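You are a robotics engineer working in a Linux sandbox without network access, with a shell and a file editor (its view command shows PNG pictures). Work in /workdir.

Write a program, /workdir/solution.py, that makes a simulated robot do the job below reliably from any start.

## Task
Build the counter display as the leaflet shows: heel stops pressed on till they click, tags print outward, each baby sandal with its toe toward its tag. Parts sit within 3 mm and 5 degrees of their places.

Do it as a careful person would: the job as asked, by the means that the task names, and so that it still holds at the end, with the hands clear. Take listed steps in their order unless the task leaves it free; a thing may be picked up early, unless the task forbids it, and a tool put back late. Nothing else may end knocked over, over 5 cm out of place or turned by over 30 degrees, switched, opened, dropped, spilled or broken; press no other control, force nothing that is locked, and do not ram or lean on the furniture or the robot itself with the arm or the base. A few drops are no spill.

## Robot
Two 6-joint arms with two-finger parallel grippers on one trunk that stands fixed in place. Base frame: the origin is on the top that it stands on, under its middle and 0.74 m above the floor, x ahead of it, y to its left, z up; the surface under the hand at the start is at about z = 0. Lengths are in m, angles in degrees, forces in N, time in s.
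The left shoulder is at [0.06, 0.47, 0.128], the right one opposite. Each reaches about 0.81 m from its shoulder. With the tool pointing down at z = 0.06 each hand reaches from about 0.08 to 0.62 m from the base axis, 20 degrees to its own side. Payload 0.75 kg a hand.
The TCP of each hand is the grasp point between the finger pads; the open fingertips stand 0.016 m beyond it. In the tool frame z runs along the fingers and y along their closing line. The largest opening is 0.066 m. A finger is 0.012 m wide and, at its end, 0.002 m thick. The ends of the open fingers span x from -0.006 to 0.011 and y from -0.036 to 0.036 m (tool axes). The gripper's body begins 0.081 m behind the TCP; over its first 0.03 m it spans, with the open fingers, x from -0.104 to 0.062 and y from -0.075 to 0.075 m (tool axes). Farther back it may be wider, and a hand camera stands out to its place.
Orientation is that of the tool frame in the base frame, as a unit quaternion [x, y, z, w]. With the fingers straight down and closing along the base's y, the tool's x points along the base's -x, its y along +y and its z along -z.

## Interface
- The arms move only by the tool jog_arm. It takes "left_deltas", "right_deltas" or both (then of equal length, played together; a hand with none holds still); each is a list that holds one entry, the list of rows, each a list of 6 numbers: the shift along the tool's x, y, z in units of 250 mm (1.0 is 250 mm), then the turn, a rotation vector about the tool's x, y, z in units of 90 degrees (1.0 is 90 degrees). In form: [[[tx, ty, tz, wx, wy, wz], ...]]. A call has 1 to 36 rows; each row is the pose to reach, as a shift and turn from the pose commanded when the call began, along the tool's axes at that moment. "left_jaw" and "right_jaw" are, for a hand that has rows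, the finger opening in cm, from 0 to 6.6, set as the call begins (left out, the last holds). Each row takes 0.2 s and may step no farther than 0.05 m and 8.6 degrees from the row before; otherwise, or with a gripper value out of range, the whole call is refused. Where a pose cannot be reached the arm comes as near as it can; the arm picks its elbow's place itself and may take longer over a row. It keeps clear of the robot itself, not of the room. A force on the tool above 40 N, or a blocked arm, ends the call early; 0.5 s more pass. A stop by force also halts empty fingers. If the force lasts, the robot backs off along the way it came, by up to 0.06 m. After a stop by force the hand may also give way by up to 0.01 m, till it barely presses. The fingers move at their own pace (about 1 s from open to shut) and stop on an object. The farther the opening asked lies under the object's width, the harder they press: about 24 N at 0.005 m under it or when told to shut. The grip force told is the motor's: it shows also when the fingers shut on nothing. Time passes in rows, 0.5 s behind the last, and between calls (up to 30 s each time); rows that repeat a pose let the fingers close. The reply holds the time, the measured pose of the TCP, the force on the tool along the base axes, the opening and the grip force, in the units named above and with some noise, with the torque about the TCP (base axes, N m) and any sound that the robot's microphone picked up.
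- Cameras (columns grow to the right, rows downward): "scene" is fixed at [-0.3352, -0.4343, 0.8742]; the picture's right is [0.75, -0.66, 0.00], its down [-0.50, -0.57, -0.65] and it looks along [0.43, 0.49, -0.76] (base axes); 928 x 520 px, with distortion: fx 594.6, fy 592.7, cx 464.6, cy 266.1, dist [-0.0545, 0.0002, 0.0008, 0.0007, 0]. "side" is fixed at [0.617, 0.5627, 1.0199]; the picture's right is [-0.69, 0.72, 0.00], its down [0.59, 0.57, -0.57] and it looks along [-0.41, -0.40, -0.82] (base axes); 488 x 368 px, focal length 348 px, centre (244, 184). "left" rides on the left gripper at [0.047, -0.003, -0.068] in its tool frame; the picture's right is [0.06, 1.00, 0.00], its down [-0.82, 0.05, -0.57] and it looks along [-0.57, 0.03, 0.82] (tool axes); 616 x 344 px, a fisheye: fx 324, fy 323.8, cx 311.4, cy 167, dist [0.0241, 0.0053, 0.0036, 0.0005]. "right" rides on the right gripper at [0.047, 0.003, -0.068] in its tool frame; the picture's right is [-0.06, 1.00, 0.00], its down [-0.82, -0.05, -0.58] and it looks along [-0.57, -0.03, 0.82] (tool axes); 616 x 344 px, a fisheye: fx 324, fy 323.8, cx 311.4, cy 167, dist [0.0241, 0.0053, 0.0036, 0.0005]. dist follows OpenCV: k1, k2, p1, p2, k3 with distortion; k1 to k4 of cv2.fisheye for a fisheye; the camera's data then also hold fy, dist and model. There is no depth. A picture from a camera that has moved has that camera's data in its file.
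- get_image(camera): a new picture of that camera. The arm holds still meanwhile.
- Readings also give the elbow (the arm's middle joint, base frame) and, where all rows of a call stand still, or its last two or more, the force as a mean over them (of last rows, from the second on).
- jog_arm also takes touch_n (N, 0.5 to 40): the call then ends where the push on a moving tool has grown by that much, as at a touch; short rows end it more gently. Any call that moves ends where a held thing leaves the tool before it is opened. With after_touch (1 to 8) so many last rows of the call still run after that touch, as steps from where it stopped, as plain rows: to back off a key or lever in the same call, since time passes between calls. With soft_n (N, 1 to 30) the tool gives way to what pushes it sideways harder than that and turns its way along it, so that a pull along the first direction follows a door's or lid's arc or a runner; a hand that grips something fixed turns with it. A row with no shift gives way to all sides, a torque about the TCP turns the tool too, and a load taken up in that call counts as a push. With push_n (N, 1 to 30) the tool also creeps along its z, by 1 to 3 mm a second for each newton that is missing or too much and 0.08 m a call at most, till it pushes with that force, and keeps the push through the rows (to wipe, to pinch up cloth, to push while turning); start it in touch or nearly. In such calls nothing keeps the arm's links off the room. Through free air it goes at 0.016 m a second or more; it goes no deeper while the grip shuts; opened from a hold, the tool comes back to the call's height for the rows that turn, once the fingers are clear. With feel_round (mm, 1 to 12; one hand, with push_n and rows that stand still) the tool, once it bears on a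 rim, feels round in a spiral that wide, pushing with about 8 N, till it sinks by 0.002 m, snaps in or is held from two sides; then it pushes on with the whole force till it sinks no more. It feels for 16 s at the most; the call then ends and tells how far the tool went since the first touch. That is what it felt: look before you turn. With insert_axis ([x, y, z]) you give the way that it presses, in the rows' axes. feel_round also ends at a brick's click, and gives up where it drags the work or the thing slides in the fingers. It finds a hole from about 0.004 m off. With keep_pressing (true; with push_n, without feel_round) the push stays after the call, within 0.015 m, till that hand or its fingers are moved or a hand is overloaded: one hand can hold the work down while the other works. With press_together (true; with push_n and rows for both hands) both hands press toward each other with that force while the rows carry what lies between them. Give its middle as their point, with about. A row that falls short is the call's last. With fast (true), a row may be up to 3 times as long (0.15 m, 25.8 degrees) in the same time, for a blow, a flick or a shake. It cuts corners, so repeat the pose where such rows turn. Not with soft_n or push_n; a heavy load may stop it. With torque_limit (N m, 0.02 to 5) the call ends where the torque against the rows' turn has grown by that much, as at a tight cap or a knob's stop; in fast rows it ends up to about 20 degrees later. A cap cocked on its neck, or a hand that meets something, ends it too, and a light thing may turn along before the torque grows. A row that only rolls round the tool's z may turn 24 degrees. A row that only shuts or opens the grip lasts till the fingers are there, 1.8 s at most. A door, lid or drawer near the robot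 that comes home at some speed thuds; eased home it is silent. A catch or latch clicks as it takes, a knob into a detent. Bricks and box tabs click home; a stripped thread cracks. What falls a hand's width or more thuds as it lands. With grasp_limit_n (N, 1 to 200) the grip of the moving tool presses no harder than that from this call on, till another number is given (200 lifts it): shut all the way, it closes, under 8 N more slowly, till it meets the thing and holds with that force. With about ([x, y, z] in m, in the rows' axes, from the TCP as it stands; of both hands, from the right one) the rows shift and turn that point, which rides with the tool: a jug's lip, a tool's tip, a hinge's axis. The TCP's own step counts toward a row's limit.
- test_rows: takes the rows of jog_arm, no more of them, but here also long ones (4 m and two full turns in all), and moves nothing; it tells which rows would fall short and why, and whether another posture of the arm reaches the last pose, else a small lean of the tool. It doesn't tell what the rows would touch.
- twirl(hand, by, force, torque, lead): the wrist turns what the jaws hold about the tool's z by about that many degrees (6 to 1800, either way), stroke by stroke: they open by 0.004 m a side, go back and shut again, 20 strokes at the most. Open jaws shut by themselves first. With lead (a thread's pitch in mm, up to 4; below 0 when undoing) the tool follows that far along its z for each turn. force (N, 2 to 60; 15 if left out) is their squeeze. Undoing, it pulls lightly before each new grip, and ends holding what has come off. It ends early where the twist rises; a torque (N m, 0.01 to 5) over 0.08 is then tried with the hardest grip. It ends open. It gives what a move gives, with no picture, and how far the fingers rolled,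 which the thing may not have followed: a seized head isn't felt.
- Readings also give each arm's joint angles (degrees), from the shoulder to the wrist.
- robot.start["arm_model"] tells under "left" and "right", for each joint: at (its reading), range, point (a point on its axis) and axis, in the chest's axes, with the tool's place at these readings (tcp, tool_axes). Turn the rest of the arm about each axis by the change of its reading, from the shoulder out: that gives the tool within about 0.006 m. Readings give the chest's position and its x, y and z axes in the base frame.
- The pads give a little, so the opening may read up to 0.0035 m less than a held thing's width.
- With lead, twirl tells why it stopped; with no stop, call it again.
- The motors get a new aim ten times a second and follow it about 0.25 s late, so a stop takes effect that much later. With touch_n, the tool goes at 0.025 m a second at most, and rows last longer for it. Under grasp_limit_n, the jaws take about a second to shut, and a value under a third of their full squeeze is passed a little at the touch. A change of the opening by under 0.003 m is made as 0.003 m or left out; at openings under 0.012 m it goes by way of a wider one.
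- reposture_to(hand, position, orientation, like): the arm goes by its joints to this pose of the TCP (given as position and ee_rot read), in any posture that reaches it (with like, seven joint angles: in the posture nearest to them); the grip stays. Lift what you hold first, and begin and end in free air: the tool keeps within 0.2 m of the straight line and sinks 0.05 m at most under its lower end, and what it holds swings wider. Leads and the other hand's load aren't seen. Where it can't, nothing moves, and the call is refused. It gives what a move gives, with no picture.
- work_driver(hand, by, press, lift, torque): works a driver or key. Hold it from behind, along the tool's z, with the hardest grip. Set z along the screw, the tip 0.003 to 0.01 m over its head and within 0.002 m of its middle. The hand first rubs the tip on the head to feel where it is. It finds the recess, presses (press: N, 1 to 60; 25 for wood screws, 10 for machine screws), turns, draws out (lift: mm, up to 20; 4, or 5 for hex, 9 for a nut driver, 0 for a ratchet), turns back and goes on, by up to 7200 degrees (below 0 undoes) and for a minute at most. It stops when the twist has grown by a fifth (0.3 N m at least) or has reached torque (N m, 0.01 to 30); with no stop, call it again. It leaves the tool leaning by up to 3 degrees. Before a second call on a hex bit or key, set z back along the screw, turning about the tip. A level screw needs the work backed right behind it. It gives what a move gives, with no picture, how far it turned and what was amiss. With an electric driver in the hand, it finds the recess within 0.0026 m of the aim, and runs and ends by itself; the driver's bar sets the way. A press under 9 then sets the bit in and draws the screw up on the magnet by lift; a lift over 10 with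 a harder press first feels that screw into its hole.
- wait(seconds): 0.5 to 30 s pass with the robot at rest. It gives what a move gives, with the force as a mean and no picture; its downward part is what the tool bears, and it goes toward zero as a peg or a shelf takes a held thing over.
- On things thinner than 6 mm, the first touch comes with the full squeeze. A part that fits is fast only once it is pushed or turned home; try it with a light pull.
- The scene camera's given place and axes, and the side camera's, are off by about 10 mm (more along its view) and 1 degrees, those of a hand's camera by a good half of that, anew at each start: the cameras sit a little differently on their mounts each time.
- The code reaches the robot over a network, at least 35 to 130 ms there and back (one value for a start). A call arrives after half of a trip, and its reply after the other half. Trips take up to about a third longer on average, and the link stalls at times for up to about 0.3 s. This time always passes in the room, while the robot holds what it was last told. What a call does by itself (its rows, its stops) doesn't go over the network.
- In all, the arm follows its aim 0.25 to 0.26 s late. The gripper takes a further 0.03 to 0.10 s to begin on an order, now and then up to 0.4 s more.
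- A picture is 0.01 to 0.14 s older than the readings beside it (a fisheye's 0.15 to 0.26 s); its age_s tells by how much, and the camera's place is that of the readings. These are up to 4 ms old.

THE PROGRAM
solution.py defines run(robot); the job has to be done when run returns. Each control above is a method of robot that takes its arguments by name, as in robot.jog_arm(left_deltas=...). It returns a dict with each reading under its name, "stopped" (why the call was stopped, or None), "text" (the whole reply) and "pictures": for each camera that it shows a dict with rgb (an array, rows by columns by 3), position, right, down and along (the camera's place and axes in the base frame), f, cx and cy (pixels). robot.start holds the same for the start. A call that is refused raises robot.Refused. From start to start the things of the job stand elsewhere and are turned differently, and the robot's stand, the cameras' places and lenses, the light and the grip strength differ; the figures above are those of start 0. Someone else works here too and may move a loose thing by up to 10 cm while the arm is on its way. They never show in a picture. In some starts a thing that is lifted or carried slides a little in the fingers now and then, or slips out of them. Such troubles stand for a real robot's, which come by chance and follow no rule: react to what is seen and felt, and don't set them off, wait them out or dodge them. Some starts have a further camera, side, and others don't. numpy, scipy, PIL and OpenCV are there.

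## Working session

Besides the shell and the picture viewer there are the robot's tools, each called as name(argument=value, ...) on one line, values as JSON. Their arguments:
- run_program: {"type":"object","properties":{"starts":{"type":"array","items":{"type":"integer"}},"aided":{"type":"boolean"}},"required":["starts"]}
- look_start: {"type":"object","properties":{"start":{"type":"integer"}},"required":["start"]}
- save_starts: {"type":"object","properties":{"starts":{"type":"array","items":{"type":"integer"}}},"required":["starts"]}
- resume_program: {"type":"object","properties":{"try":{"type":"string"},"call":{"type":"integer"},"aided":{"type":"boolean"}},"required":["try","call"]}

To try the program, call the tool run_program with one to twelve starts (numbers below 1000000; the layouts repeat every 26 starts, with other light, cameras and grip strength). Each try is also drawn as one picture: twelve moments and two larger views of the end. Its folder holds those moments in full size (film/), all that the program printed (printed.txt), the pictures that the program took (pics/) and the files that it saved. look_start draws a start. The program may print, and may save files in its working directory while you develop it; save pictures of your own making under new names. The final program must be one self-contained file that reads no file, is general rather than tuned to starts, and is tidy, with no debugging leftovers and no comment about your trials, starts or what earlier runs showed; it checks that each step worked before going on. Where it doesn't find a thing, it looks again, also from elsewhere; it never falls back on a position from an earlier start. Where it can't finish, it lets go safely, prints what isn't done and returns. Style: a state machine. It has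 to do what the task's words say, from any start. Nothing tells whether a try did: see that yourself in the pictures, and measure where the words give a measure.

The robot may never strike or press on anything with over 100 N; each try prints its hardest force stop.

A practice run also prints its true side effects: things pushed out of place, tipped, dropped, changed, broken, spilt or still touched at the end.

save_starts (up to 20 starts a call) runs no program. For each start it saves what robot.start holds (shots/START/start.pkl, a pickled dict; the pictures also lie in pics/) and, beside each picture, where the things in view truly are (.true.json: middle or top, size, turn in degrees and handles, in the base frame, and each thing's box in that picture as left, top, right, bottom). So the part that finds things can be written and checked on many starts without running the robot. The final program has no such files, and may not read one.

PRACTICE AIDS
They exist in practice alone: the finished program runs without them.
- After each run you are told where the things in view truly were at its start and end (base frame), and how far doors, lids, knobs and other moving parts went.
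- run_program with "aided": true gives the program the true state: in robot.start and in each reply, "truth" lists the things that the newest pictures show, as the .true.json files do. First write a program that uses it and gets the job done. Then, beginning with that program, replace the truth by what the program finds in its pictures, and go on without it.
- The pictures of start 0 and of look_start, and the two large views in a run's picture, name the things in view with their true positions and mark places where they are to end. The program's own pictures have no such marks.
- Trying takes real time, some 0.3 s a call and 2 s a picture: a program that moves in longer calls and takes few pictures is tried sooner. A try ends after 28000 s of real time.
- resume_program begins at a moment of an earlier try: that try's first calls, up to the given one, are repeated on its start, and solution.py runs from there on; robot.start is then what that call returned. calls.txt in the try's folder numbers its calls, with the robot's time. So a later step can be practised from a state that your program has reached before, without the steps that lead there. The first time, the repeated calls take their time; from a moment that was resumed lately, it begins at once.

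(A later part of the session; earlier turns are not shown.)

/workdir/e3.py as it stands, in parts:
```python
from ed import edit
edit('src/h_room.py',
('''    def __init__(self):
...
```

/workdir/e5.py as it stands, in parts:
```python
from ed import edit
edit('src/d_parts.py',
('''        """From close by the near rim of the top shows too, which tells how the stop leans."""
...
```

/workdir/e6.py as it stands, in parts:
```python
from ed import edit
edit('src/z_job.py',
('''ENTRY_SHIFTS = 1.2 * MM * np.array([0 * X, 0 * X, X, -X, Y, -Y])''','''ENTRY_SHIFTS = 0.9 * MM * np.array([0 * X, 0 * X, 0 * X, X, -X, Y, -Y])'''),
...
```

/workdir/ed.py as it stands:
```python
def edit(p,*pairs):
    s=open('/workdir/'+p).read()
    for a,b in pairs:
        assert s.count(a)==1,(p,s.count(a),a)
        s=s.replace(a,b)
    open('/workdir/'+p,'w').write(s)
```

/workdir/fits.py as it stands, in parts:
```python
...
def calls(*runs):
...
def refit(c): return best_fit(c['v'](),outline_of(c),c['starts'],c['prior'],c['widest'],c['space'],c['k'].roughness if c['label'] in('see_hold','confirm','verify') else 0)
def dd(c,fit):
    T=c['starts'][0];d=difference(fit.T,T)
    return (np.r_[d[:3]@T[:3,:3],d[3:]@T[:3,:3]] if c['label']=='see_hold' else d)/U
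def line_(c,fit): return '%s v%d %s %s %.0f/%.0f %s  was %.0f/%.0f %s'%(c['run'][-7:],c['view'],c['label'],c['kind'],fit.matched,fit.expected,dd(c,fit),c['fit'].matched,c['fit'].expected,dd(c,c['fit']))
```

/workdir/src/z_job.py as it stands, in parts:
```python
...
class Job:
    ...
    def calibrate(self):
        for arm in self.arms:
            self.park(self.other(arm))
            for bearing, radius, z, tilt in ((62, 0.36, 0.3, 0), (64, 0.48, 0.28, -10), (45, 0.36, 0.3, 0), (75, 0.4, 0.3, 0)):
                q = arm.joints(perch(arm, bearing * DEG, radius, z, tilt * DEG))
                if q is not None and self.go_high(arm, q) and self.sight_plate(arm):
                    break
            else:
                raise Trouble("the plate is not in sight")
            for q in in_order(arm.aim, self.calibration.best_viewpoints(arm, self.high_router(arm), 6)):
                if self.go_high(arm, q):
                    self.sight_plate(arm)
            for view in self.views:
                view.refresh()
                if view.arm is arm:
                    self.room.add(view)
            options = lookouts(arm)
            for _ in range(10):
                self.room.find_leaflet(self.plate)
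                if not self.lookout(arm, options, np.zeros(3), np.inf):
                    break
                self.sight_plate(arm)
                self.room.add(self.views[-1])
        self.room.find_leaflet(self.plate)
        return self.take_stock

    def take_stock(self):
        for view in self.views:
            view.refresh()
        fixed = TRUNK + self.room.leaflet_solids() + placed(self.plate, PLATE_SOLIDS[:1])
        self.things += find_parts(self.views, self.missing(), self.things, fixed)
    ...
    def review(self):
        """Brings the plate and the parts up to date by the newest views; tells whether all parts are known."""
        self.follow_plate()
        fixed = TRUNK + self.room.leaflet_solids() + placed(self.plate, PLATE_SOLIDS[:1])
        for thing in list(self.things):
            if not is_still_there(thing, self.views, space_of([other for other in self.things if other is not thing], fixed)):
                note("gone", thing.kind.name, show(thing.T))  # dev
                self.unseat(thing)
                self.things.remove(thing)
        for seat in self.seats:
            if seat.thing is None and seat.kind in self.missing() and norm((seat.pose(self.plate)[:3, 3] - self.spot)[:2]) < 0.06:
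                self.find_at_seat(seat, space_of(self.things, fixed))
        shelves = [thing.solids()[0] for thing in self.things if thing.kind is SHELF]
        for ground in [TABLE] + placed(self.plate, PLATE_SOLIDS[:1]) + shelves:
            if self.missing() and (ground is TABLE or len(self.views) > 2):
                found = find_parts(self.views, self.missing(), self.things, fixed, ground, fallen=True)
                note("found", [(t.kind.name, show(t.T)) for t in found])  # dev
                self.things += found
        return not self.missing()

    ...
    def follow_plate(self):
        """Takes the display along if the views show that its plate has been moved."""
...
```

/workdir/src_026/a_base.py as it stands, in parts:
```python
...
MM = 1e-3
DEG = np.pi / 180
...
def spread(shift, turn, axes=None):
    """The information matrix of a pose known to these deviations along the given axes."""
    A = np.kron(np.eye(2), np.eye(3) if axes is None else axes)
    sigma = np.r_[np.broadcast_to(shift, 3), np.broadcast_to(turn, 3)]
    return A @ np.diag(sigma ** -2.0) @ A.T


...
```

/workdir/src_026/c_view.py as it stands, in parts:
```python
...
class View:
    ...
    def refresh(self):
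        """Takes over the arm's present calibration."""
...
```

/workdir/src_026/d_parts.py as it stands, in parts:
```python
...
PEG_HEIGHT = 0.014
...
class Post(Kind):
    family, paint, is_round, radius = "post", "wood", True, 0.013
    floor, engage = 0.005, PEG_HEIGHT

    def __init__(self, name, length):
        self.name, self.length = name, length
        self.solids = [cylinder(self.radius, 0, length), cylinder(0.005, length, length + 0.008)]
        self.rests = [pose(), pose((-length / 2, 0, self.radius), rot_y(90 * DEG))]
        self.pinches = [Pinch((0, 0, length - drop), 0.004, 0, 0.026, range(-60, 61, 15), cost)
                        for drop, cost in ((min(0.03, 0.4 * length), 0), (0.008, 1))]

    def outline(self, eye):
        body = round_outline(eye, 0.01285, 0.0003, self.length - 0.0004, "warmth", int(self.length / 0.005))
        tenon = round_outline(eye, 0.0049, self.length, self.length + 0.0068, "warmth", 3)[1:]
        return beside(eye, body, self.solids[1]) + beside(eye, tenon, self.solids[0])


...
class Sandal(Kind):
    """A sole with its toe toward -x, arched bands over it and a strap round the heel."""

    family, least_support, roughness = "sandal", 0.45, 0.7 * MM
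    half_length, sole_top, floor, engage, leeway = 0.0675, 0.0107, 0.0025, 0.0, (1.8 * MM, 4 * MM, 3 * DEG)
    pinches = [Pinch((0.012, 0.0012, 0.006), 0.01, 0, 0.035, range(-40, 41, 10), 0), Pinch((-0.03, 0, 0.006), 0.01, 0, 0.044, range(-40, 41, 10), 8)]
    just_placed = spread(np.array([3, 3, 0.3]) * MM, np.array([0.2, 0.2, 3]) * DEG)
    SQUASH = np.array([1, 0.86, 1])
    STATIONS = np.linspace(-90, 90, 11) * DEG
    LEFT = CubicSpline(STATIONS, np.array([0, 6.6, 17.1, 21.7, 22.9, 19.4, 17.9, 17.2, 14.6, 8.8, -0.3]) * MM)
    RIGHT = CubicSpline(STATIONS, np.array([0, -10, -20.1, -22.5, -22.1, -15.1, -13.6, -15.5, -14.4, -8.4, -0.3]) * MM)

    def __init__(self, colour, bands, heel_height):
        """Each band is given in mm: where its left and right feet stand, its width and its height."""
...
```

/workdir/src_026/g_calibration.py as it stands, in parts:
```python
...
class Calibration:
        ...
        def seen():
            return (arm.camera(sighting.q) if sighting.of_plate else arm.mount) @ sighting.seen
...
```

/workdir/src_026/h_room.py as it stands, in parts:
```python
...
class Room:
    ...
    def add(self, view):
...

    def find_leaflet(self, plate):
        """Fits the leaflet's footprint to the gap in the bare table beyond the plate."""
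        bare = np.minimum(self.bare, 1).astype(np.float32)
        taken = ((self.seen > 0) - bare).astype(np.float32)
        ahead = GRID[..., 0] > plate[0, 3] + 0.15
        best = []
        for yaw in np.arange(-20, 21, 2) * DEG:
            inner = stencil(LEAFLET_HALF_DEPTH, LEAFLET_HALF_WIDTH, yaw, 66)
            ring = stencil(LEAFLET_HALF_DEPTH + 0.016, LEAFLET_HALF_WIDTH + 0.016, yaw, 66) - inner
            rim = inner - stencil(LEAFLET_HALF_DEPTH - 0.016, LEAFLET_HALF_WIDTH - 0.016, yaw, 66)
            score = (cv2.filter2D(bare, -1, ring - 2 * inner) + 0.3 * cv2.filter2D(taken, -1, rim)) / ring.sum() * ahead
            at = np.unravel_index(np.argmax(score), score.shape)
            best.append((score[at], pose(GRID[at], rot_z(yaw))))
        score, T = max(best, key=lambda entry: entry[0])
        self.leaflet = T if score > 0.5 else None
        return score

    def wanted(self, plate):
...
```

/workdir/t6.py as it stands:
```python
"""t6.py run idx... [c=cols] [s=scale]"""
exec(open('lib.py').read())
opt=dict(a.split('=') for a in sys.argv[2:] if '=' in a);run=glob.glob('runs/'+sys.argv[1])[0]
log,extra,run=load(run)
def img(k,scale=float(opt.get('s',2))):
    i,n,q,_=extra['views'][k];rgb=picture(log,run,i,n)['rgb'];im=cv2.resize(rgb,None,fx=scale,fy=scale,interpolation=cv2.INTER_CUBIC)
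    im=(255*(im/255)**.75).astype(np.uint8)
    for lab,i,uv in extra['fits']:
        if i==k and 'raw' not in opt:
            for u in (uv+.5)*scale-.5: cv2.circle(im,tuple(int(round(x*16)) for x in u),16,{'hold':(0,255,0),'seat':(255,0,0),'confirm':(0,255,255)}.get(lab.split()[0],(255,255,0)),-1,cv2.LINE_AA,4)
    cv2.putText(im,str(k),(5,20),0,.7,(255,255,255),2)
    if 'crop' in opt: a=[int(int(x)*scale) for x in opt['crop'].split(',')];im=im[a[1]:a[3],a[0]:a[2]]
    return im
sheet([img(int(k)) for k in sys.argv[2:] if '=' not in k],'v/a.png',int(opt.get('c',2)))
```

```bash
cd /workdir && python3 - <<'EOF'
from ed import edit
edit('src/h_room.py',("""    def find_leaflet(self, plate):""","""    def redraw(self, views):
        \"\"\"Starts afresh from these views, by the arms' present calibration.\"\"\"
        self.bare[:] = self.seen[:] = self.covered[:] = 0
        for view in views:
            view.refresh()
            self.add(view)

    def find_leaflet(self, plate):"""),("""T if score > 0.5 else None
        return score
""","""T if score > 0.4 else None
        return score  # dev
"""))
edit('src/z_job.py',("""            for view in self.views:
                view.refresh()
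                if view.arm is arm:
                    self.room.add(view)
""","""            self.room.redraw(self.views)
"""),("""        self.room.find_leaflet(self.plate)
        return self.take_stock

    def take_stock(self):
        for view in self.views:
            view.refresh()
""","""        return self.take_stock

    def take_stock(self):
        self.room.redraw(self.views)
        self.room.find_leaflet(self.plate)
"""),("""        self.follow_plate()
        fixed""","""        self.follow_plate()
        if self.room.leaflet is None:
            self.room.find_leaflet(self.plate)
        fixed"""))
EOF
cat > tr.sh <<'EOF'
#!/bin/bash
# tr.sh RUN : context of troubles and re-placements
for r in "$@"; do echo "== $r"; grep -v "miss \|down\|sink\|still" runs/$r/notes.txt | grep -B${B:-2} -A${A:-3} "TROUBLE" | cut -c1-190; done
EOF
chmod +x tr.sh; ./tr.sh 026_start188 026_start109 026_start114; grep -h "verify" runs/026_start114/notes.txt | cut -c1-120 | head -24; for r in 188 109 114; do grep -c " set " runs/026_start$r/notes.txt; grep -c "grip" runs/026_start$r/notes.txt; done
```

```text
== 026_start188
130 t247 MOVE short post (482.5 245.5 0.5 | -0.0 -0.0 5.1) -> short post in the left column left tilt 0 0 open 40 cost 0.1 0.0
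133 t254   confirm v38 0/41 [0. 0. 0. 0. 0. 0.]
133 t254 TROUBLE the short post is not where it was
142 t267   plate v40 46/46 [ 0.1  0.6 -0.1 -0.   0.  -0.1]
142 t267 found [('short post', '(488.5 159.7 -0.2 | 0.0 -0.0 -0.0)')]
142 t267 MOVE short post (488.5 159.7 -0.2 | 0.0 -0.0 -0.0) -> short post in the left column left tilt 0 0 open 40 cost 0.1 0.0
== 026_start109
385 t607 MOVE heel stop (124.6 112.8 -0.7 | -0.0 -0.0 90.0) -> heel stop in the left column left tilt 0 0 open 34 cost 0.0 0.0
389 t619   confirm v74 0/29 [0. 0. 0. 0. 0. 0.]
389 t619 TROUBLE the heel stop is not where it was
398 t634 found [('heel stop', '(126.9 52.2 -0.7 | -0.0 -0.0 0.0)')]
398 t634 MOVE heel stop (126.9 52.2 -0.7 | -0.0 -0.0 0.0) -> heel stop in the left column left tilt 10 10 open 34 cost 0.1 0.0
401 t641   confirm v77 24/30 [ 0.4  0.2 -0.2 -0.  -0.   0. ]
== 026_start114
710 t1094 MOVE red sandal (216.5 -186.3 -0.6 | -0.0 0.0 7.8) -> relay (124.0 -92.0 0.0 | 0.0 0.0 -75.0) right tilt 0 0 open 49 cost 0.4 0.2
714 t1105   confirm v125 3/73 [ 0.8  2.5 -0.  -0.   0.  -1.4]
714 t1105 TROUBLE the red sandal is not where it was
726 t1124   plate v126 83/85 [-0.1 -1.3 -0.1  0.   0.1  0.1]
726 t1124 found [('red sandal', '(162.4 -159.1 -0.8 | -0.0 -0.0 7.5)')]
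726 t1124 MOVE red sandal (162.4 -159.1 -0.8 | -0.0 -0.0 7.5) -> relay (124.0 -92.0 0.0 | 0.0 0.0 -75.0) right tilt 0 0 open 49 cost 0.3 0.2
--
833 t1300 MOVE green sandal (260.7 -90.7 74.5 | 1.1 0.3 -4.1) -> relay (88.0 244.0 0.0 | 0.0 0.0 90.0) left tilt 30 30 open 58 cost 0.7 0.1
835 t1312   ! jog_arm stopped in row 18 (left hand): the held thing left the tool; the commanded pose is now the measured one 
835 t1312 TROUBLE the left arm was stopped: stopped in row 18 (left hand): the held thing left the tool; the commanded pose is now the measured one
845 t1326   plate v148 82/82 [-0.9  0.2  0.   0.  -0.  -0.1]
845 t1326 found [('green sandal', '(90.8 242.5 0.0 | 0.0 -0.0 85.2)')]
845 t1326 MOVE green sandal (90.8 242.5 0.0 | 0.0 -0.0 85.2) -> green sandal in the right column left tilt 20 20 open 49 cost 0.0 0.5
131 t241   verify short post v37 37/41 [ 0.1 -0.5  0.6 -0.4  0.1  0. ]
161 t288   verify short post v41 18/20 [ 0.1  0.7 -0.5 -0.1 -0.  -0. ]
188 t326   verify medium post v45 50/55 [-0.   0.6  0.3  0.2  0.2 -0. ]
212 t359   verify medium post v49 47/55 [ 4.1 -4.3 -0.1 -3.2 -2.9 -1.1]
240 t393   verify medium post v53 49/55 [ 0.4  0.1  0.1  0.1 -0.2  0. ]
272 t435   verify tall post v57 29/29 [-0.2 -0.4  0.4 -0.1 -0.1 -0. ]
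300 t475   verify tall post v61 56/69 [ 0.5 -0.  -1.1  0.4  0.  -0. ]
325 t511   verify shelf v65 50/52 [ 0.3 -0.9  0.8  0.1  0.4  0.3]
352 t547   verify shelf v69 52/54 [-0.  -0.6  0.6 -0.   0.4  0.1]
379 t583   verify shelf v73 46/50 [0.5 0.2 0.5 0.1 0.3 0.2]
434 t669   verify heel stop v82 25/29 [ 0.3 -0.2 -0.5 -0.2 -0.5 -0. ]
449 t688   verify heel stop v84 28/30 [ 0.2 -0.4 -0.3 -0.5 -0.1 -0. ]
449 t688   verify shelf v84 44/56 [ 0.3 -0.5  1.6 -0.3  1.1  0.1]
506 t781   verify heel stop v93 24/30 [ 0.2 -0.1  0.8  0.2 -0.1  0. ]
522 t800   verify heel stop v95 28/30 [ 0.3 -0.4 -0.4 -0.4 -0.4 -0. ]
522 t800   verify shelf v95 42/56 [ 0.1  0.2  0.9 -0.8  1.  -1. ]
552 t854   verify heel stop v100 26/29 [-0.1 -0.   5.9 -0.2 -0.7 -0. ]
580 t891   verify heel stop v105 27/30 [ 0.   0.   1.  -0.4 -0.2 -0. ]
596 t910   verify heel stop v107 29/30 [-0.1 -0.3 -0.  -0.3 -0.3 -0. ]
596 t910   verify shelf v107 36/40 [ 0.8 -0.2  0.3  0.9  0.5 -0.3]
652 t998   verify red tag v116 28/29 [ 0.4 -1.  -0.3 -0.   0.9 -0.1]
680 t1043   verify blue tag v120 24/24 [ 0.2  0.3 -0.6  0.1 -0.1  0.1]
710 t1094   verify green tag v124 23/24 [-0.1  0.9 -0.6  0.  -0.3  0.3]
773 t1202   verify red sandal v136 38/56 [-0.1 -1.   0.1  0.  -0.  -0.1]
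19
23
20
23
20
26
```

```bash
cd /workdir && sed -n '/^81[0-9] /,/^836 /p' runs/026_start114/notes.txt | grep -v "miss " | cut -c1-190 | tail -14;  sed -n '/^188 /,/^216 /p' runs/026_start114/notes.txt | grep -v "miss \|down" | cut -c1-150; python3 t6.py 026_start114 49 50 146 147 s=1.2 c=2
```

```text
875 t1370    sink 9.2 -> 0.5 [-1.9, 1.9, 7.3]
876 t1372    sink 0.5 -> 0.6 [-2.3, 4.8, 6.2]
877 t1373    sink 0.6 -> 0.4 [-1.8, 4.7, 9.3]
877 t1373   set [-0.   0.1  1.4  0.1 -0.2 -0.2] [-1.8, 4.7, 9.3] 28.6
881 t1378   seat v152 50/50 [ 0.  -0.2  0.3 -0.  -0.  -0. ]
881 t1378   verify green sandal v152 48/93 [-0.9  0.2  0.   0.   0.1 -0.1]
888 t1390   plate v153 55/55 [ 0.5  0.1  0.1 -0.   0.1 -0. ]
888 t1390    still blue sandal 154/254 paint 0.83 view 2.0 [-0.4 -1.   0.5 -1.1 -0.  -0.5]
888 t1390    still tall post 68/75 paint 1.00 view 1.2 [ 0.5 -0.2  0.2 -0.2 -0.   3.7]
888 t1390    still blue tag 72/76 paint 0.17 view 2.0 [ 0.1  0.7 -0.5 -0.  -0.  -0.7]
888 t1390    still green tag 61/70 paint 0.85 view 2.0 [-0.3  0.6 -0.4 -0.  -0.  -1.1]
888 t1390    still red sandal 51/95 paint 0.91 view 1.0 [-1.4 -1.3  0.9 -1.3  0.9 -0.2]
888 t1390    still green sandal 120/210 paint 0.86 view 2.0 [-0.2  0.9  0.5 -0.3 -0.5 -0.4]
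889 t1394 END cpu 124
188 t326   seat v45 52/52 [ 0.9 -0.1 -0.2  0.  -0.  -0.1]
188 t326   verify medium post v45 50/55 [-0.   0.6  0.3  0.2  0.2 -0. ]
188 t326 MOVE medium post (458.7 315.1 0.2 | -0.0 -0.0 -29.4) -> medium post in the middle column left tilt 15 15 open 40 cost 0.3 0.0
191 t331   confirm v46 54/55 [ 0.3  0.1  0.8  0.1  0.1 -0. ]
196 t338   grip 0.0245 29.0 [-0.9 -0.5 -1.5]
199 t341   hold + 28 v47 27/27 [ 0.2  0.1 -0.3 -0.3 -0.6 -0.1]
199 t341 MOVE medium post (457.6 314.8 75.6 | -0.0 0.1 -59.4) -> medium post in the middle column left tilt 15 16 open 40 cost 0.3 0.0
202 t347   hold + 26 v48 27/28 [-0.8 -0.   0.8 -0.   0.5 -0. ]
202 t347   seat v48 66/66 [ 1.  -0.1  0.   0.  -0.   0. ]
207 t353    sink 19.6 -> -0.6 [-2.2, 4.2, 0.9]
208 t354   set [ 0.4 -0.5 -0.  -0.2 -0.   0.1] [1.5, -2.7, 9.0] 28.3
212 t359   seat v49 76/76 [ 0.5 -0.3  0.1  0.1 -0.  -0. ]
212 t359   verify medium post v49 47/55 [ 4.1 -4.3 -0.1 -3.2 -2.9 -1.1]
212 t359 MOVE medium post (279.3 96.3 24.1 | -3.1 -2.9 -1.5) -> medium post in the middle column left tilt 4 0 open 40 cost 0.0 0.0
215 t363   confirm v50 43/55 [-1.   0.   0.1 -0.   0.3 -4.5]
```

View /workdir/v/a.png

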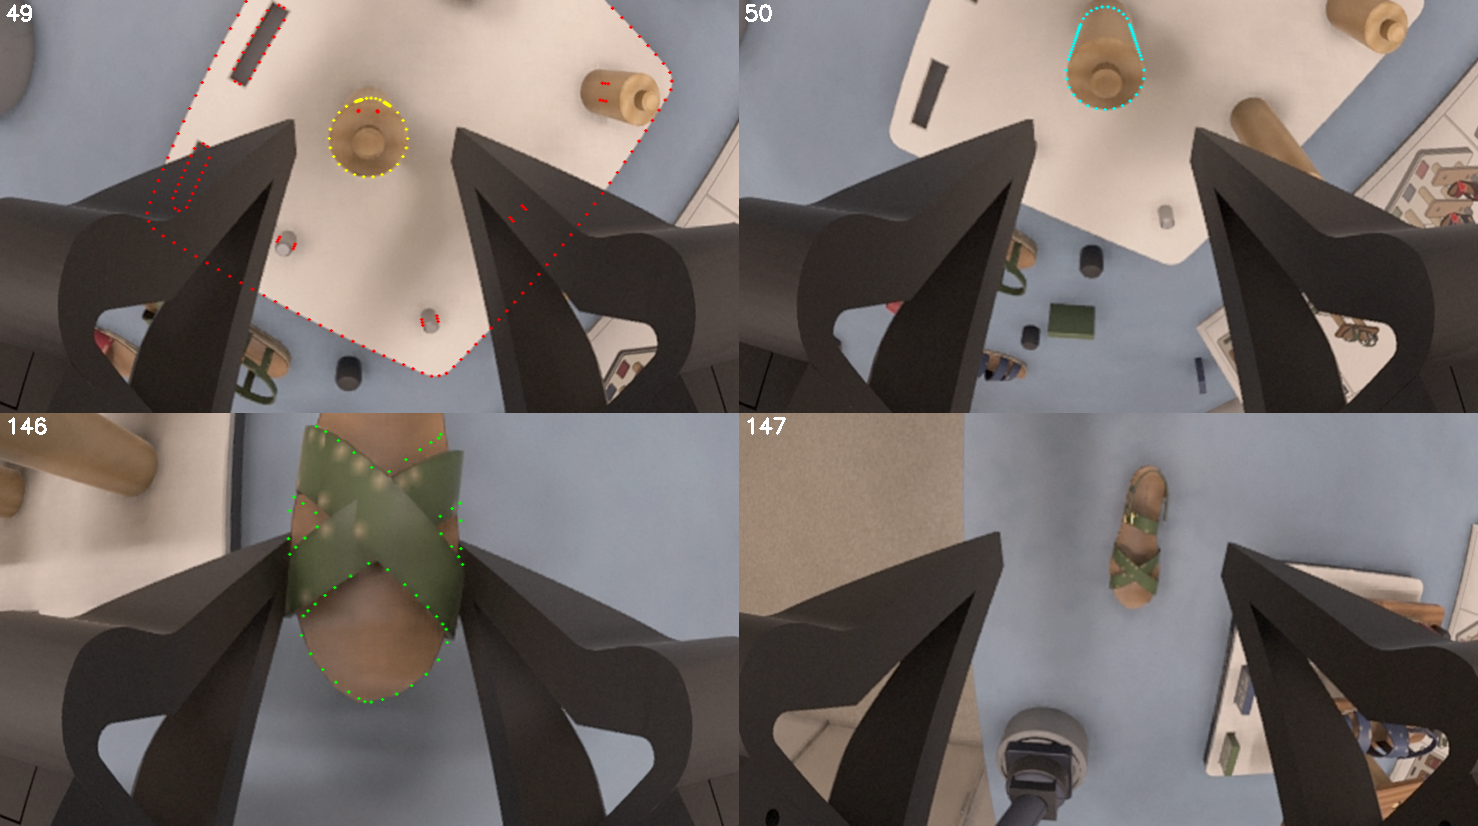

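```bash
cd /workdir && python3 - <<'EOF'
from ed import edit
edit('src/d_parts.py',("""    floor, engage = 0.005, PEG_HEIGHT
""","""    floor, engage, just_placed = 0.005, PEG_HEIGHT, spread(3 * MM, np.array([0.3, 0.3, 3]) * DEG)
"""),("0.044, range(-40, 41, 10), 8)","0.044, range(-40, 41, 10), 12)"))
EOF
cat > t44.py <<'EOF'
exec(open('fits.py').read())
C=[c for c in calls('02[4-6]*') if c['label']=='verify' and c['k'].family=='post']
A=[];B=[]
for c in C:
    A.append(dd(c,c['fit']));c['prior']=c['k'].just_placed;f=refit(c);B.append(dd(c,f))
    if abs(B[-1][:3]).max()>2 or abs(A[-1][:3]).max()>2.5: print(line_(c,f))
print(len(C),np.std(A,0),np.std(B,0))
EOF
python3 t44.py; python3 build.py dev; rm -rf src_027; cp -r src src_027
```

```text
tart131 v49 verify medium post 39/55 [-0.2 -0.5  0.3  0.1  0.0  0.0]  was 40/55 [ 1.9 -4.3 -0.8 -2.7 -1.5 -0.4]
tart162 v53 verify medium post 44/56 [ 0.7 -0.5 -0.4 -0.2 -0.2 -0.0]  was 52/55 [ 3.4 -1.1  0.2 -0.8 -2.4 -0.2]
tart114 v49 verify medium post 36/55 [ 0.7 -0.4 -0.5 -0.1 -0.0 -0.0]  was 47/55 [ 4.1 -4.3 -0.1 -3.2 -2.9 -1.1]
64 [ 0.8  0.9  0.5  0.6  0.6  0.2] [ 0.3  0.5  0.5  0.1  0.1  0.0]
2480 lines
```

run_program(starts=[141,116,117,118])

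```text
start 141: the program ran to its end; ended at 1209 s after 795 calls; force stops 0; side effects: none; picture: runs/027_start141/film.png
truly, at the start (base frame, m): short post middle [0.479, -0.062, 0.024], turned -170.0 degrees; short post middle [0.492, -0.008, 0.024], turned -115.0 degrees; display shelf middle [0.377, 0.194, 0.009], turned -81.0 degrees; article tag middle [0.456, -0.244, 0.017], turned -149.0 degrees; baby sandal middle [0.33, -0.274, 0.028], turned -88.0 degrees; medium post middle [0.542, 0.291, 0.042], turned -86.0 degrees; medium post middle [0.217, 0.368, 0.042], turned 143.0 degrees; display shelf middle [0.402, 0.44, 0.009], turned -148.0 degrees; article tag middle [0.519, -0.271, 0.017], turned 178.0 degrees; baby sandal middle [0.185, -0.362, 0.024], turned -77.0 degrees; tall post middle [0.353, 0.302, 0.059], turned -73.0 degrees; tall post middle [0.491, 0.272, 0.059], turned -84.0 degrees; display shelf middle [0.069, 0.239, 0.009], turned -131.0 degrees; article tag middle [0.244, -0.198, 0.017], turned 123.0 degrees; baby sandal middle [0.347, -0.203, 0.027], turned 92.0 degrees; heel stop middle [0.36, -0.371, 0.011], turned -43.0 degrees
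truly, at the end (base frame, m): short post middle [0.375, 0.085, 0.048], turned -153.0 degrees; short post middle [0.275, 0.085, 0.048], turned -102.0 degrees; display shelf middle [0.325, -0.085, 0.143], turned -89.0 degrees; article tag middle [0.208, 0.086, 0.033], turned -90.0 degrees; baby sandal middle [0.317, 0.086, 0.101], turned -90.0 degrees; medium post middle [0.376, 0.0, 0.066], turned -34.0 degrees; medium post middle [0.275, 0.0, 0.066], turned 111.0 degrees; display shelf middle [0.325, -0.001, 0.108], turned -90.0 degrees; article tag middle [0.208, 0.001, 0.033], turned -90.0 degrees; baby sandal middle [0.317, 0.0, 0.132], turned -90.0 degrees; tall post middle [0.275, -0.085, 0.083], turned -110.0 degrees; tall post middle [0.375, -0.085, 0.083], turned -121.0 degrees; display shelf middle [0.325, 0.085, 0.073], turned -90.0 degrees; article tag middle [0.208, -0.086, 0.033], turned -90.0 degrees; baby sandal middle [0.317, -0.085, 0.17], turned -90.0 degrees; heel stop middle [0.4, -0.001, 0.119], turned -13.0 degrees
The display is built.

start 116: the program ran to its end; ended at 3092 s after 1746 calls; force stops 0; side effects: none; picture: runs/027_start116/film.png
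truly, at the start (base frame, m): short post middle [0.49, 0.302, 0.024], turned -12.0 degrees; short post middle [0.475, -0.045, 0.024], turned -101.0 degrees; display shelf middle [0.334, 0.101, 0.009], turned -94.0 degrees; article tag middle [0.391, -0.593, 0.017], turned -160.0 degrees; baby sandal middle [0.205, -0.618, 0.028], turned 86.0 degrees; medium post middle [0.426, 0.342, 0.042], turned 9.0 degrees; medium post middle [0.29, 0.285, 0.042], turned 134.0 degrees; display shelf middle [0.223, 0.191, 0.009], turned -90.0 degrees; article tag middle [0.22, -0.401, 0.017], turned 44.0 degrees; baby sandal middle [0.315, -0.356, 0.024], turned 1.0 degrees; tall post middle [0.409, 0.217, 0.059], turned -112.0 degrees; tall post middle [0.416, 0.265, 0.059], turned -112.0 degrees; display shelf middle [0.152, 0.309, 0.009], turned 99.0 degrees; article tag middle [0.414, -0.529, 0.017], turned 43.0 degrees; baby sandal middle [0.2, -0.337, 0.027], turned -92.0 degrees; heel stop middle [0.417, -0.329, 0.011], turned -108.0 degrees
truly, at the end (base frame, m): short post middle [0.275, -0.015, 0.048], turned -139.0 degrees; short post middle [0.375, -0.015, 0.048], turned -84.0 degrees; display shelf middle [0.325, -0.016, 0.073], turned -90.0 degrees; article tag middle [0.391, -0.593, 0.017], turned -160.0 degrees; baby sandal middle [0.205, -0.618, 0.028], turned 86.0 degrees; medium post middle [0.275, -0.1, 0.066], turned 160.0 degrees; medium post middle [0.375, -0.1, 0.066], turned -19.0 degrees; display shelf middle [0.325, -0.1, 0.108], turned -90.0 degrees; article tag middle [0.22, -0.401, 0.017], turned 44.0 degrees; baby sandal middle [0.315, -0.356, 0.024], turned 1.0 degrees; tall post middle [0.275, -0.185, 0.083], turned 105.0 degrees; tall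 post middle [0.379, -0.183, 0.084], turned 91.0 degrees; display shelf middle [0.334, -0.179, 0.146], turned -92.0 degrees; article tag middle [0.414, -0.529, 0.017], turned 43.0 degrees; baby sandal middle [0.2, -0.337, 0.027], turned -92.0 degrees; heel stop middle [0.4, -0.1, 0.119], turned -102.0 degrees
Trouble: the heel stop in the right column is not there.
Trouble: the place for the heel stop in the right column does not look as it should.
Trouble: the place for the heel stop in the right column does not look as it should.
Trouble: the place for the heel stop in the right column does not look as it should.
Trouble: the place for the heel stop in the right column does not look as it should.
Trouble: the place for the heel stop in the right column does not look as it should.
Trouble: the place for the heel stop in the right column does not look as it should.
Trouble: the place for the heel stop in the right column does not look as it should.
Trouble: the place for the heel stop in the right column does not look as it should.
Trouble: the place for the heel stop in the right column does not look as it should.
Trouble: the place for the heel stop in the right column does not look as it should.
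Trouble: the place for the heel stop in the right column does not look as it should.
Trouble: the place for the heel stop in the right column does not look as it should.
Trouble: the place for the heel stop in the right column does not look as it should.
Trouble: the place for the heel stop in the right column does not look as it should.
Trouble: the place for the heel stop in the right column does not look as it should.
Not done: heel stop in the right column; red tag in the left column; blue tag in the middle column; green tag in the right column; red sandal in the left column; blue sandal in the middle column; green sandal in the right column.

start 117: the program ran to its end; ended at 1235 s after 786 calls; force stops 0; side effects: none; picture: runs/027_start117/film.png
truly, at the start (base frame, m): short post middle [0.48, 0.221, 0.024], turned -80.0 degrees; short post middle [0.468, 0.134, 0.024], turned 39.0 degrees; display shelf middle [0.209, 0.299, 0.009], turned -96.0 degrees; article tag middle [0.344, -0.216, 0.017], turned 130.0 degrees; baby sandal middle [0.234, -0.114, 0.028], turned -94.0 degrees; medium post middle [0.554, 0.379, 0.042], turned -10.0 degrees; medium post middle [0.519, 0.53, 0.042], turned -175.0 degrees; display shelf middle [0.256, 0.407, 0.009], turned -76.0 degrees; article tag middle [0.417, -0.211, 0.017], turned -85.0 degrees; baby sandal middle [0.142, -0.293, 0.024], turned -83.0 degrees; tall post middle [0.414, 0.336, 0.059], turned -113.0 degrees; tall post middle [0.462, 0.417, 0.059], turned -57.0 degrees; display shelf middle [0.285, 0.578, 0.009], turned 15.0 degrees; article tag middle [0.397, -0.308, 0.017], turned 153.0 degrees; baby sandal middle [0.445, -0.129, 0.027], turned 87.0 degrees; heel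 stop middle [0.499, -0.251, 0.011], turned 179.0 degrees
truly, at the end (base frame, m): short post middle [0.275, 0.185, 0.048], turned -66.0 degrees; short post middle [0.375, 0.185, 0.048], turned 52.0 degrees; display shelf middle [0.324, 0.185, 0.073], turned -90.0 degrees; article tag middle [0.208, 0.184, 0.033], turned -90.0 degrees; baby sandal middle [0.317, 0.186, 0.101], turned -90.0 degrees; medium post middle [0.275, 0.1, 0.066], turned -135.0 degrees; medium post middle [0.375, 0.1, 0.066], turned 124.0 degrees; display shelf middle [0.326, 0.1, 0.108], turned -90.0 degrees; article tag middle [0.208, 0.101, 0.033], turned -90.0 degrees; baby sandal middle [0.317, 0.1, 0.132], turned -90.0 degrees; tall post middle [0.275, 0.015, 0.083], turned -155.0 degrees; tall post middle [0.376, 0.015, 0.083], turned -98.0 degrees; display shelf middle [0.325, 0.014, 0.143], turned -89.0 degrees; article tag middle [0.208, 0.016, 0.033], turned -90.0 degrees; baby sandal middle [0.317, 0.017, 0.17], turned -90.0 degrees; heel stop middle [0.401, 0.099, 0.119], turned -143.0 degrees
Trouble: the left arm was stopped: stopped in row 5 (left hand): the held thing left the tool; the commanded pose is now the measured one.
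The green sandal in the right column sits badly and is placed again.
The green sandal in the right column sits badly and is placed again.
The display is built.

start 118: the program ran to its end; ended at 1199 s after 784 calls; force stops 0; side effects: none; picture: runs/027_start118/film.png
truly, at the start (base frame, m): short post middle [0.482, 0.161, 0.024], turned 166.0 degrees; short post middle [0.492, -0.012, 0.024], turned 140.0 degrees; display shelf middle [0.345, 0.28, 0.009], turned -89.0 degrees; article tag middle [0.36, -0.115, 0.017], turned -15.0 degrees; baby sandal middle [0.265, -0.19, 0.028], turned -86.0 degrees; medium post middle [0.476, 0.276, 0.042], turned 167.0 degrees; medium post middle [0.509, 0.361, 0.042], turned 57.0 degrees; display shelf middle [0.268, 0.389, 0.009], turned -85.0 degrees; article tag middle [0.11, -0.266, 0.017], turned 85.0 degrees; baby sandal middle [0.311, -0.348, 0.024], turned 68.0 degrees; tall post middle [0.429, 0.344, 0.059], turned -74.0 degrees; tall post middle [0.401, 0.396, 0.059], turned -126.0 degrees; display shelf middle [0.277, 0.484, 0.009], turned -83.0 degrees; article tag middle [0.46, -0.126, 0.017], turned 14.0 degrees; baby sandal middle [0.246, -0.121, 0.027], turned -91.0 degrees; heel stop middle [0.429, -0.181, 0.011], turned -71.0 degrees
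truly, at the end (base frame, m): short post middle [0.375, 0.185, 0.048], turned -154.0 degrees; short post middle [0.275, 0.185, 0.048], turned 132.0 degrees; display shelf middle [0.325, 0.014, 0.143], turned -90.0 degrees; article tag middle [0.208, 0.184, 0.033], turned -90.0 degrees; baby sandal middle [0.318, 0.185, 0.101], turned -90.0 degrees; medium post middle [0.375, 0.1, 0.066], turned -138.0 degrees; medium post middle [0.275, 0.1, 0.066], turned -50.0 degrees; display shelf middle [0.324, 0.185, 0.073], turned -90.0 degrees; article tag middle [0.208, 0.101, 0.033], turned -90.0 degrees; baby sandal middle [0.318, 0.1, 0.132], turned -89.0 degrees; tall post middle [0.275, 0.015, 0.083], turned -110.0 degrees; tall post middle [0.375, 0.015, 0.083], turned -175.0 degrees; display shelf middle [0.325, 0.1, 0.108], turned -91.0 degrees; article tag middle [0.208, 0.015, 0.033], turned -90.0 degrees; baby sandal middle [0.319, 0.015, 0.17], turned -90.0 degrees; heel stop middle [0.4, 0.099, 0.119], turned 76.0 degrees
The display is built.
```

```bash
cd /workdir; n=$(grep -n "TROUBLE" runs/027_start116/notes.txt | head -1 | cut -d: -f1); sed -n "$((n-55)),$((n+50))p" runs/027_start116/notes.txt | grep -v "miss \|down" | cut -c1-190
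```

```text
520 t809 MOVE heel stop (251.5 -472.7 3.2 | 0.0 -0.0 0.0) -> heel stop in the right column right tilt 10 10 open 34 cost 0.0 0.0
523 t816   confirm v93 19/29 [-0.3  0.1 -0.1 -0.  -0.  -0. ]
528 t823   grip 0.0184 31.9 [-1.5  0.7 -1.1]
531 t826   hold + 12 v94 17/20 [-1.9  0.1  3.7 -0.  -2.7 -0. ]
531 t826 MOVE heel stop (252.2 -473.2 42.4 | -0.2 -2.4 0.1) -> heel stop in the right column right tilt 10 13 open 34 cost 0.0 0.0
535 t833   hold + 18 v95 18/21 [-0.2 -0.1  0.3 -0.   0.2 -0. ]
535 t833   seat v95 16/21 [-0.8  1.3  0.  -0.  -0.   0. ]
539 t838    sink 16.6 -> -1.2 [-4.9, -5.3, 0.7]
541 t839   hold + 10 v96 20/29 [ 4.9  0.2 -5.4  0.1 -8.3  0. ]
541 t839   set [ 0.1  0.2  9.7  3.7 -6.8  0.1] [-3.9, -3.1, 0.6] 2.5
545 t843   hold + 4 v97 25/28 [  1.    0.   -0.3   0.1 -14.5   0.1]
548 t845   hold + 22 v98 21/26 [-0.1  0.   0.1  0.1  0.1  0.1]
548 t845 MOVE heel stop (395.1 -182.0 182.2 | -0.4 -22.4 30.1) -> relay (124.0 -164.0 0.0 | 0.0 0.0 90.0) right tilt 36 36 open 34 cost 0.0 0.1
551 t854   hold + 23 v99 25/26 [ 0.5  0.  -0.7  0.  -0.2  0. ]
555 t859    sink 10.8 -> 2.6 [-0.8, -1.2, 11.4]
559 t863   confirm v100 21/29 [ 1.1 -1.2 -0.8 -0.1 -0.  -0. ]
559 t863 MOVE heel stop (125.1 -165.2 -0.8 | -0.0 0.1 90.0) -> heel stop in the right column right tilt 0 0 open 34 cost 0.0 0.0
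562 t867   confirm v101 23/29 [-0.5  1.9 -0.2  0.  -0.   0. ]
567 t874   grip 0.0187 32.0 [ 1.5 -1.  -1.1]
570 t876   hold - 10 v102 12/18 [-0.9  0.   1.   0.  -0.8  0. ]
570 t876 MOVE heel stop (124.5 -166.1 40.8 | -0.2 0.4 74.9) -> heel stop in the right column right tilt 0 0 open 34 cost 0.0 0.0
574 t884   hold + 15 v103 14/21 [-0.7  0.2  0.6 -0.1 -0.8  0. ]
574 t884   seat v103 14/20 [ 2.1  2.8  1.   0.  -0.   0. ]
579 t890    sink 18.1 -> 1.2 [-3.1, -2.7, 3.0]
580 t892    sink 1.2 -> -4.8 [-5.5, -4.5, -2.2]
582 t893   hold + 3 v104 8/19 [  1.7  -0.3   1.1   0.1 -10.1   0. ]
582 t893   set [ 1.5  0.7 -1.4  4.2 -7.7  0.1] [-5.1, -4.1, -1.2] 0.1
585 t896   hold + 7 v105 7/19 [ 0.2 -0.1 -0.3  0.1 -0.4  0. ]
588 t898   hold + 8 v106 16/27 [  0.6  -0.   -0.9   0.2 -23.8   0.1]
588 t898 MOVE heel stop (402.4 -178.1 177.7 | -0.4 -33.8 30.1) -> heel stop in the right column right tilt 35 35 open 34 cost 0.0 0.5
592 t905   hold + 6 v107 22/27 [ 1.5  0.1 -1.9 -0.1 -0.3 -0. ]
592 t905   seat v107 9/24 [-0.   1.8 -0.2 -0.   0.   0.3]
597 t911    sink 17.0 -> -1.1 [-2.1, -0.9, 1.8]
599 t912   hold + 6 v108 16/27 [ 1.4  0.3 -2.  -0.2 -0.8 -0.1]
599 t912   set [ 1.2  0.6  5.6 -0.5 -0.  -0. ] [-2.7, -0.6, 0.7] 4.2
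603 t916   seat v109 28/36 [ 4.7  2.3  1.6 -0.   0.   1. ]
603 t916   verify heel stop v109 0/14 [0. 0. 0. 0. 0. 0.]
603 t916 TROUBLE the heel stop in the right column is not there
622 t946   plate v113 69/69 [-0.2  0.1  0.1  0.  -0.   0.1]
622 t946    still shelf 78/108 paint 1.00 view 1.4 [-0.5 -0.3 -0.2 -1.3 -0.3  0.2]
622 t946    still shelf 78/124 paint 1.00 view 2.0 [ 0.2 -0.3  1.6 -0.   0.5  0.1]
622 t946    still shelf 50/172 paint 1.00 view 2.2 [ 2.6  1.  -1.6 -2.5 -1.6  2.3]
622 t946    still green sandal 224/300 paint 0.91 view 2.9 [ 0.4  0.2 -0.6 -0.  -0.  -0.5]
622 t946    still blue sandal 279/435 paint 0.97 view 3.0 [ 0.  -0.2  0.7 -0.   0.  -0. ]
622 t946    still red tag 55/57 paint 1.00 view 2.0 [-1.3 -0.3  0.3 -0.  -0.   0.2]
622 t946    still green tag 63/66 paint 1.00 view 1.6 [-0.7  0.2  0.8 -0.  -0.  -0.2]
622 t946    still heel stop 51/51 paint 0.44 view 1.9 [ 1.   0.6 -0.6  0.3 -1.5 -0.2]
622 t946    still heel stop 16/52 paint 0.00 view 1.9 [1.6 1.  0.8 1.3 0.5 0. ]
622 t946 gone heel stop (393.5 -184.9 141.9 | 0.0 -0.0 -0.1)
622 t946    still heel stop 30/30 paint 0.44 view 0.9 [ 0.9  0.8 -1.7  1.6 -1.2 -0. ]
622 t946 at seat heel stop in the right column None
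622 t946 found [('blue tag', '(213.5 -400.4 0.9 | -0.0 0.0 133.9)'), ('heel stop', '(451.4 -181.8 1.4 | 0.0 -0.0 3.0)')]
622 t946 MOVE heel stop (451.4 -181.8 1.4 | 0.0 -0.0 3.0) -> heel stop in the right column right tilt 40 40 open 34 cost 3.7 0.1
625 t956   confirm v115 13/15 [-0.5 -1.2  1.2 -0.  -0.   0. ]
630 t962   grip 0.0187 31.9 [ 0.3 -0.1  0. ]
633 t964   hold + 7 v116 14/27 [-1.4 -0.1  2.1  0.   5.  -0. ]
633 t964 MOVE heel stop (448.2 -182.9 41.0 | 0.5 4.8 107.9) -> heel stop in the right column right tilt 45 45 open 34 cost 3.7 0.4
637 t974   hold + 19 v117 19/27 [-0.3  0.3  0.4 -0.1  0.7  0. ]
637 t974   seat v117 15/25 [ 2.2  1.   1.9 -0.  -0.   0.1]
646 t985    sink 15.5 -> -0.5 [-2.3, -1.4, 1.9]
648 t986   hold + 2 v118 14/25 [-3.2  0.   0.6 -0.  -3.   0. ]
648 t986   set [ 3.1  2.5  6.2  1.9 -1.5 -0.4] [-2.0, -2.4, 1.1] 2.6
652 t990   hold + 11 v119 13/25 [ 0.1 -0.3 -0.5  0.1  0.1  0. ]
652 t990   seat v119 4/11 [ 0.2 -0.4 -0.2 -0.   0.  -0.1]
659 t998    sink 17.2 -> -1.1 [0.1, -0.6, 3.1]
661 t999   hold + 5 v120 12/24 [ 1.1 -0.1  0.2  0.  -7.2  0. ]
661 t999   set [ 2.5  0.5  3.5  4.3 -4.6 -0.2] [0.1, -0.7, 2.8] 3.1
664 t1002   hold + 10 v121 12/23 [-0.3 -0.1 -0.6  0.   1.9  0. ]
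667 t1005   hold + 10 v122 13/23 [ 0.4  0.   0.2  0.  -2.1 -0. ]
667 t1005 MOVE heel stop (396.5 -182.7 176.2 | -0.0 -7.0 45.0) -> heel stop in the right column right tilt 35 35 open 34 cost 3.7 0.1
671 t1010   hold + 9 v123 17/23 [ 1.2  0.2  1.5 -0.  -8.2 -0. ]
674 t1012   hold + 15 v124 16/23 [ 0.5  0.  -0.3 -0.1 -1.3  0. ]
```

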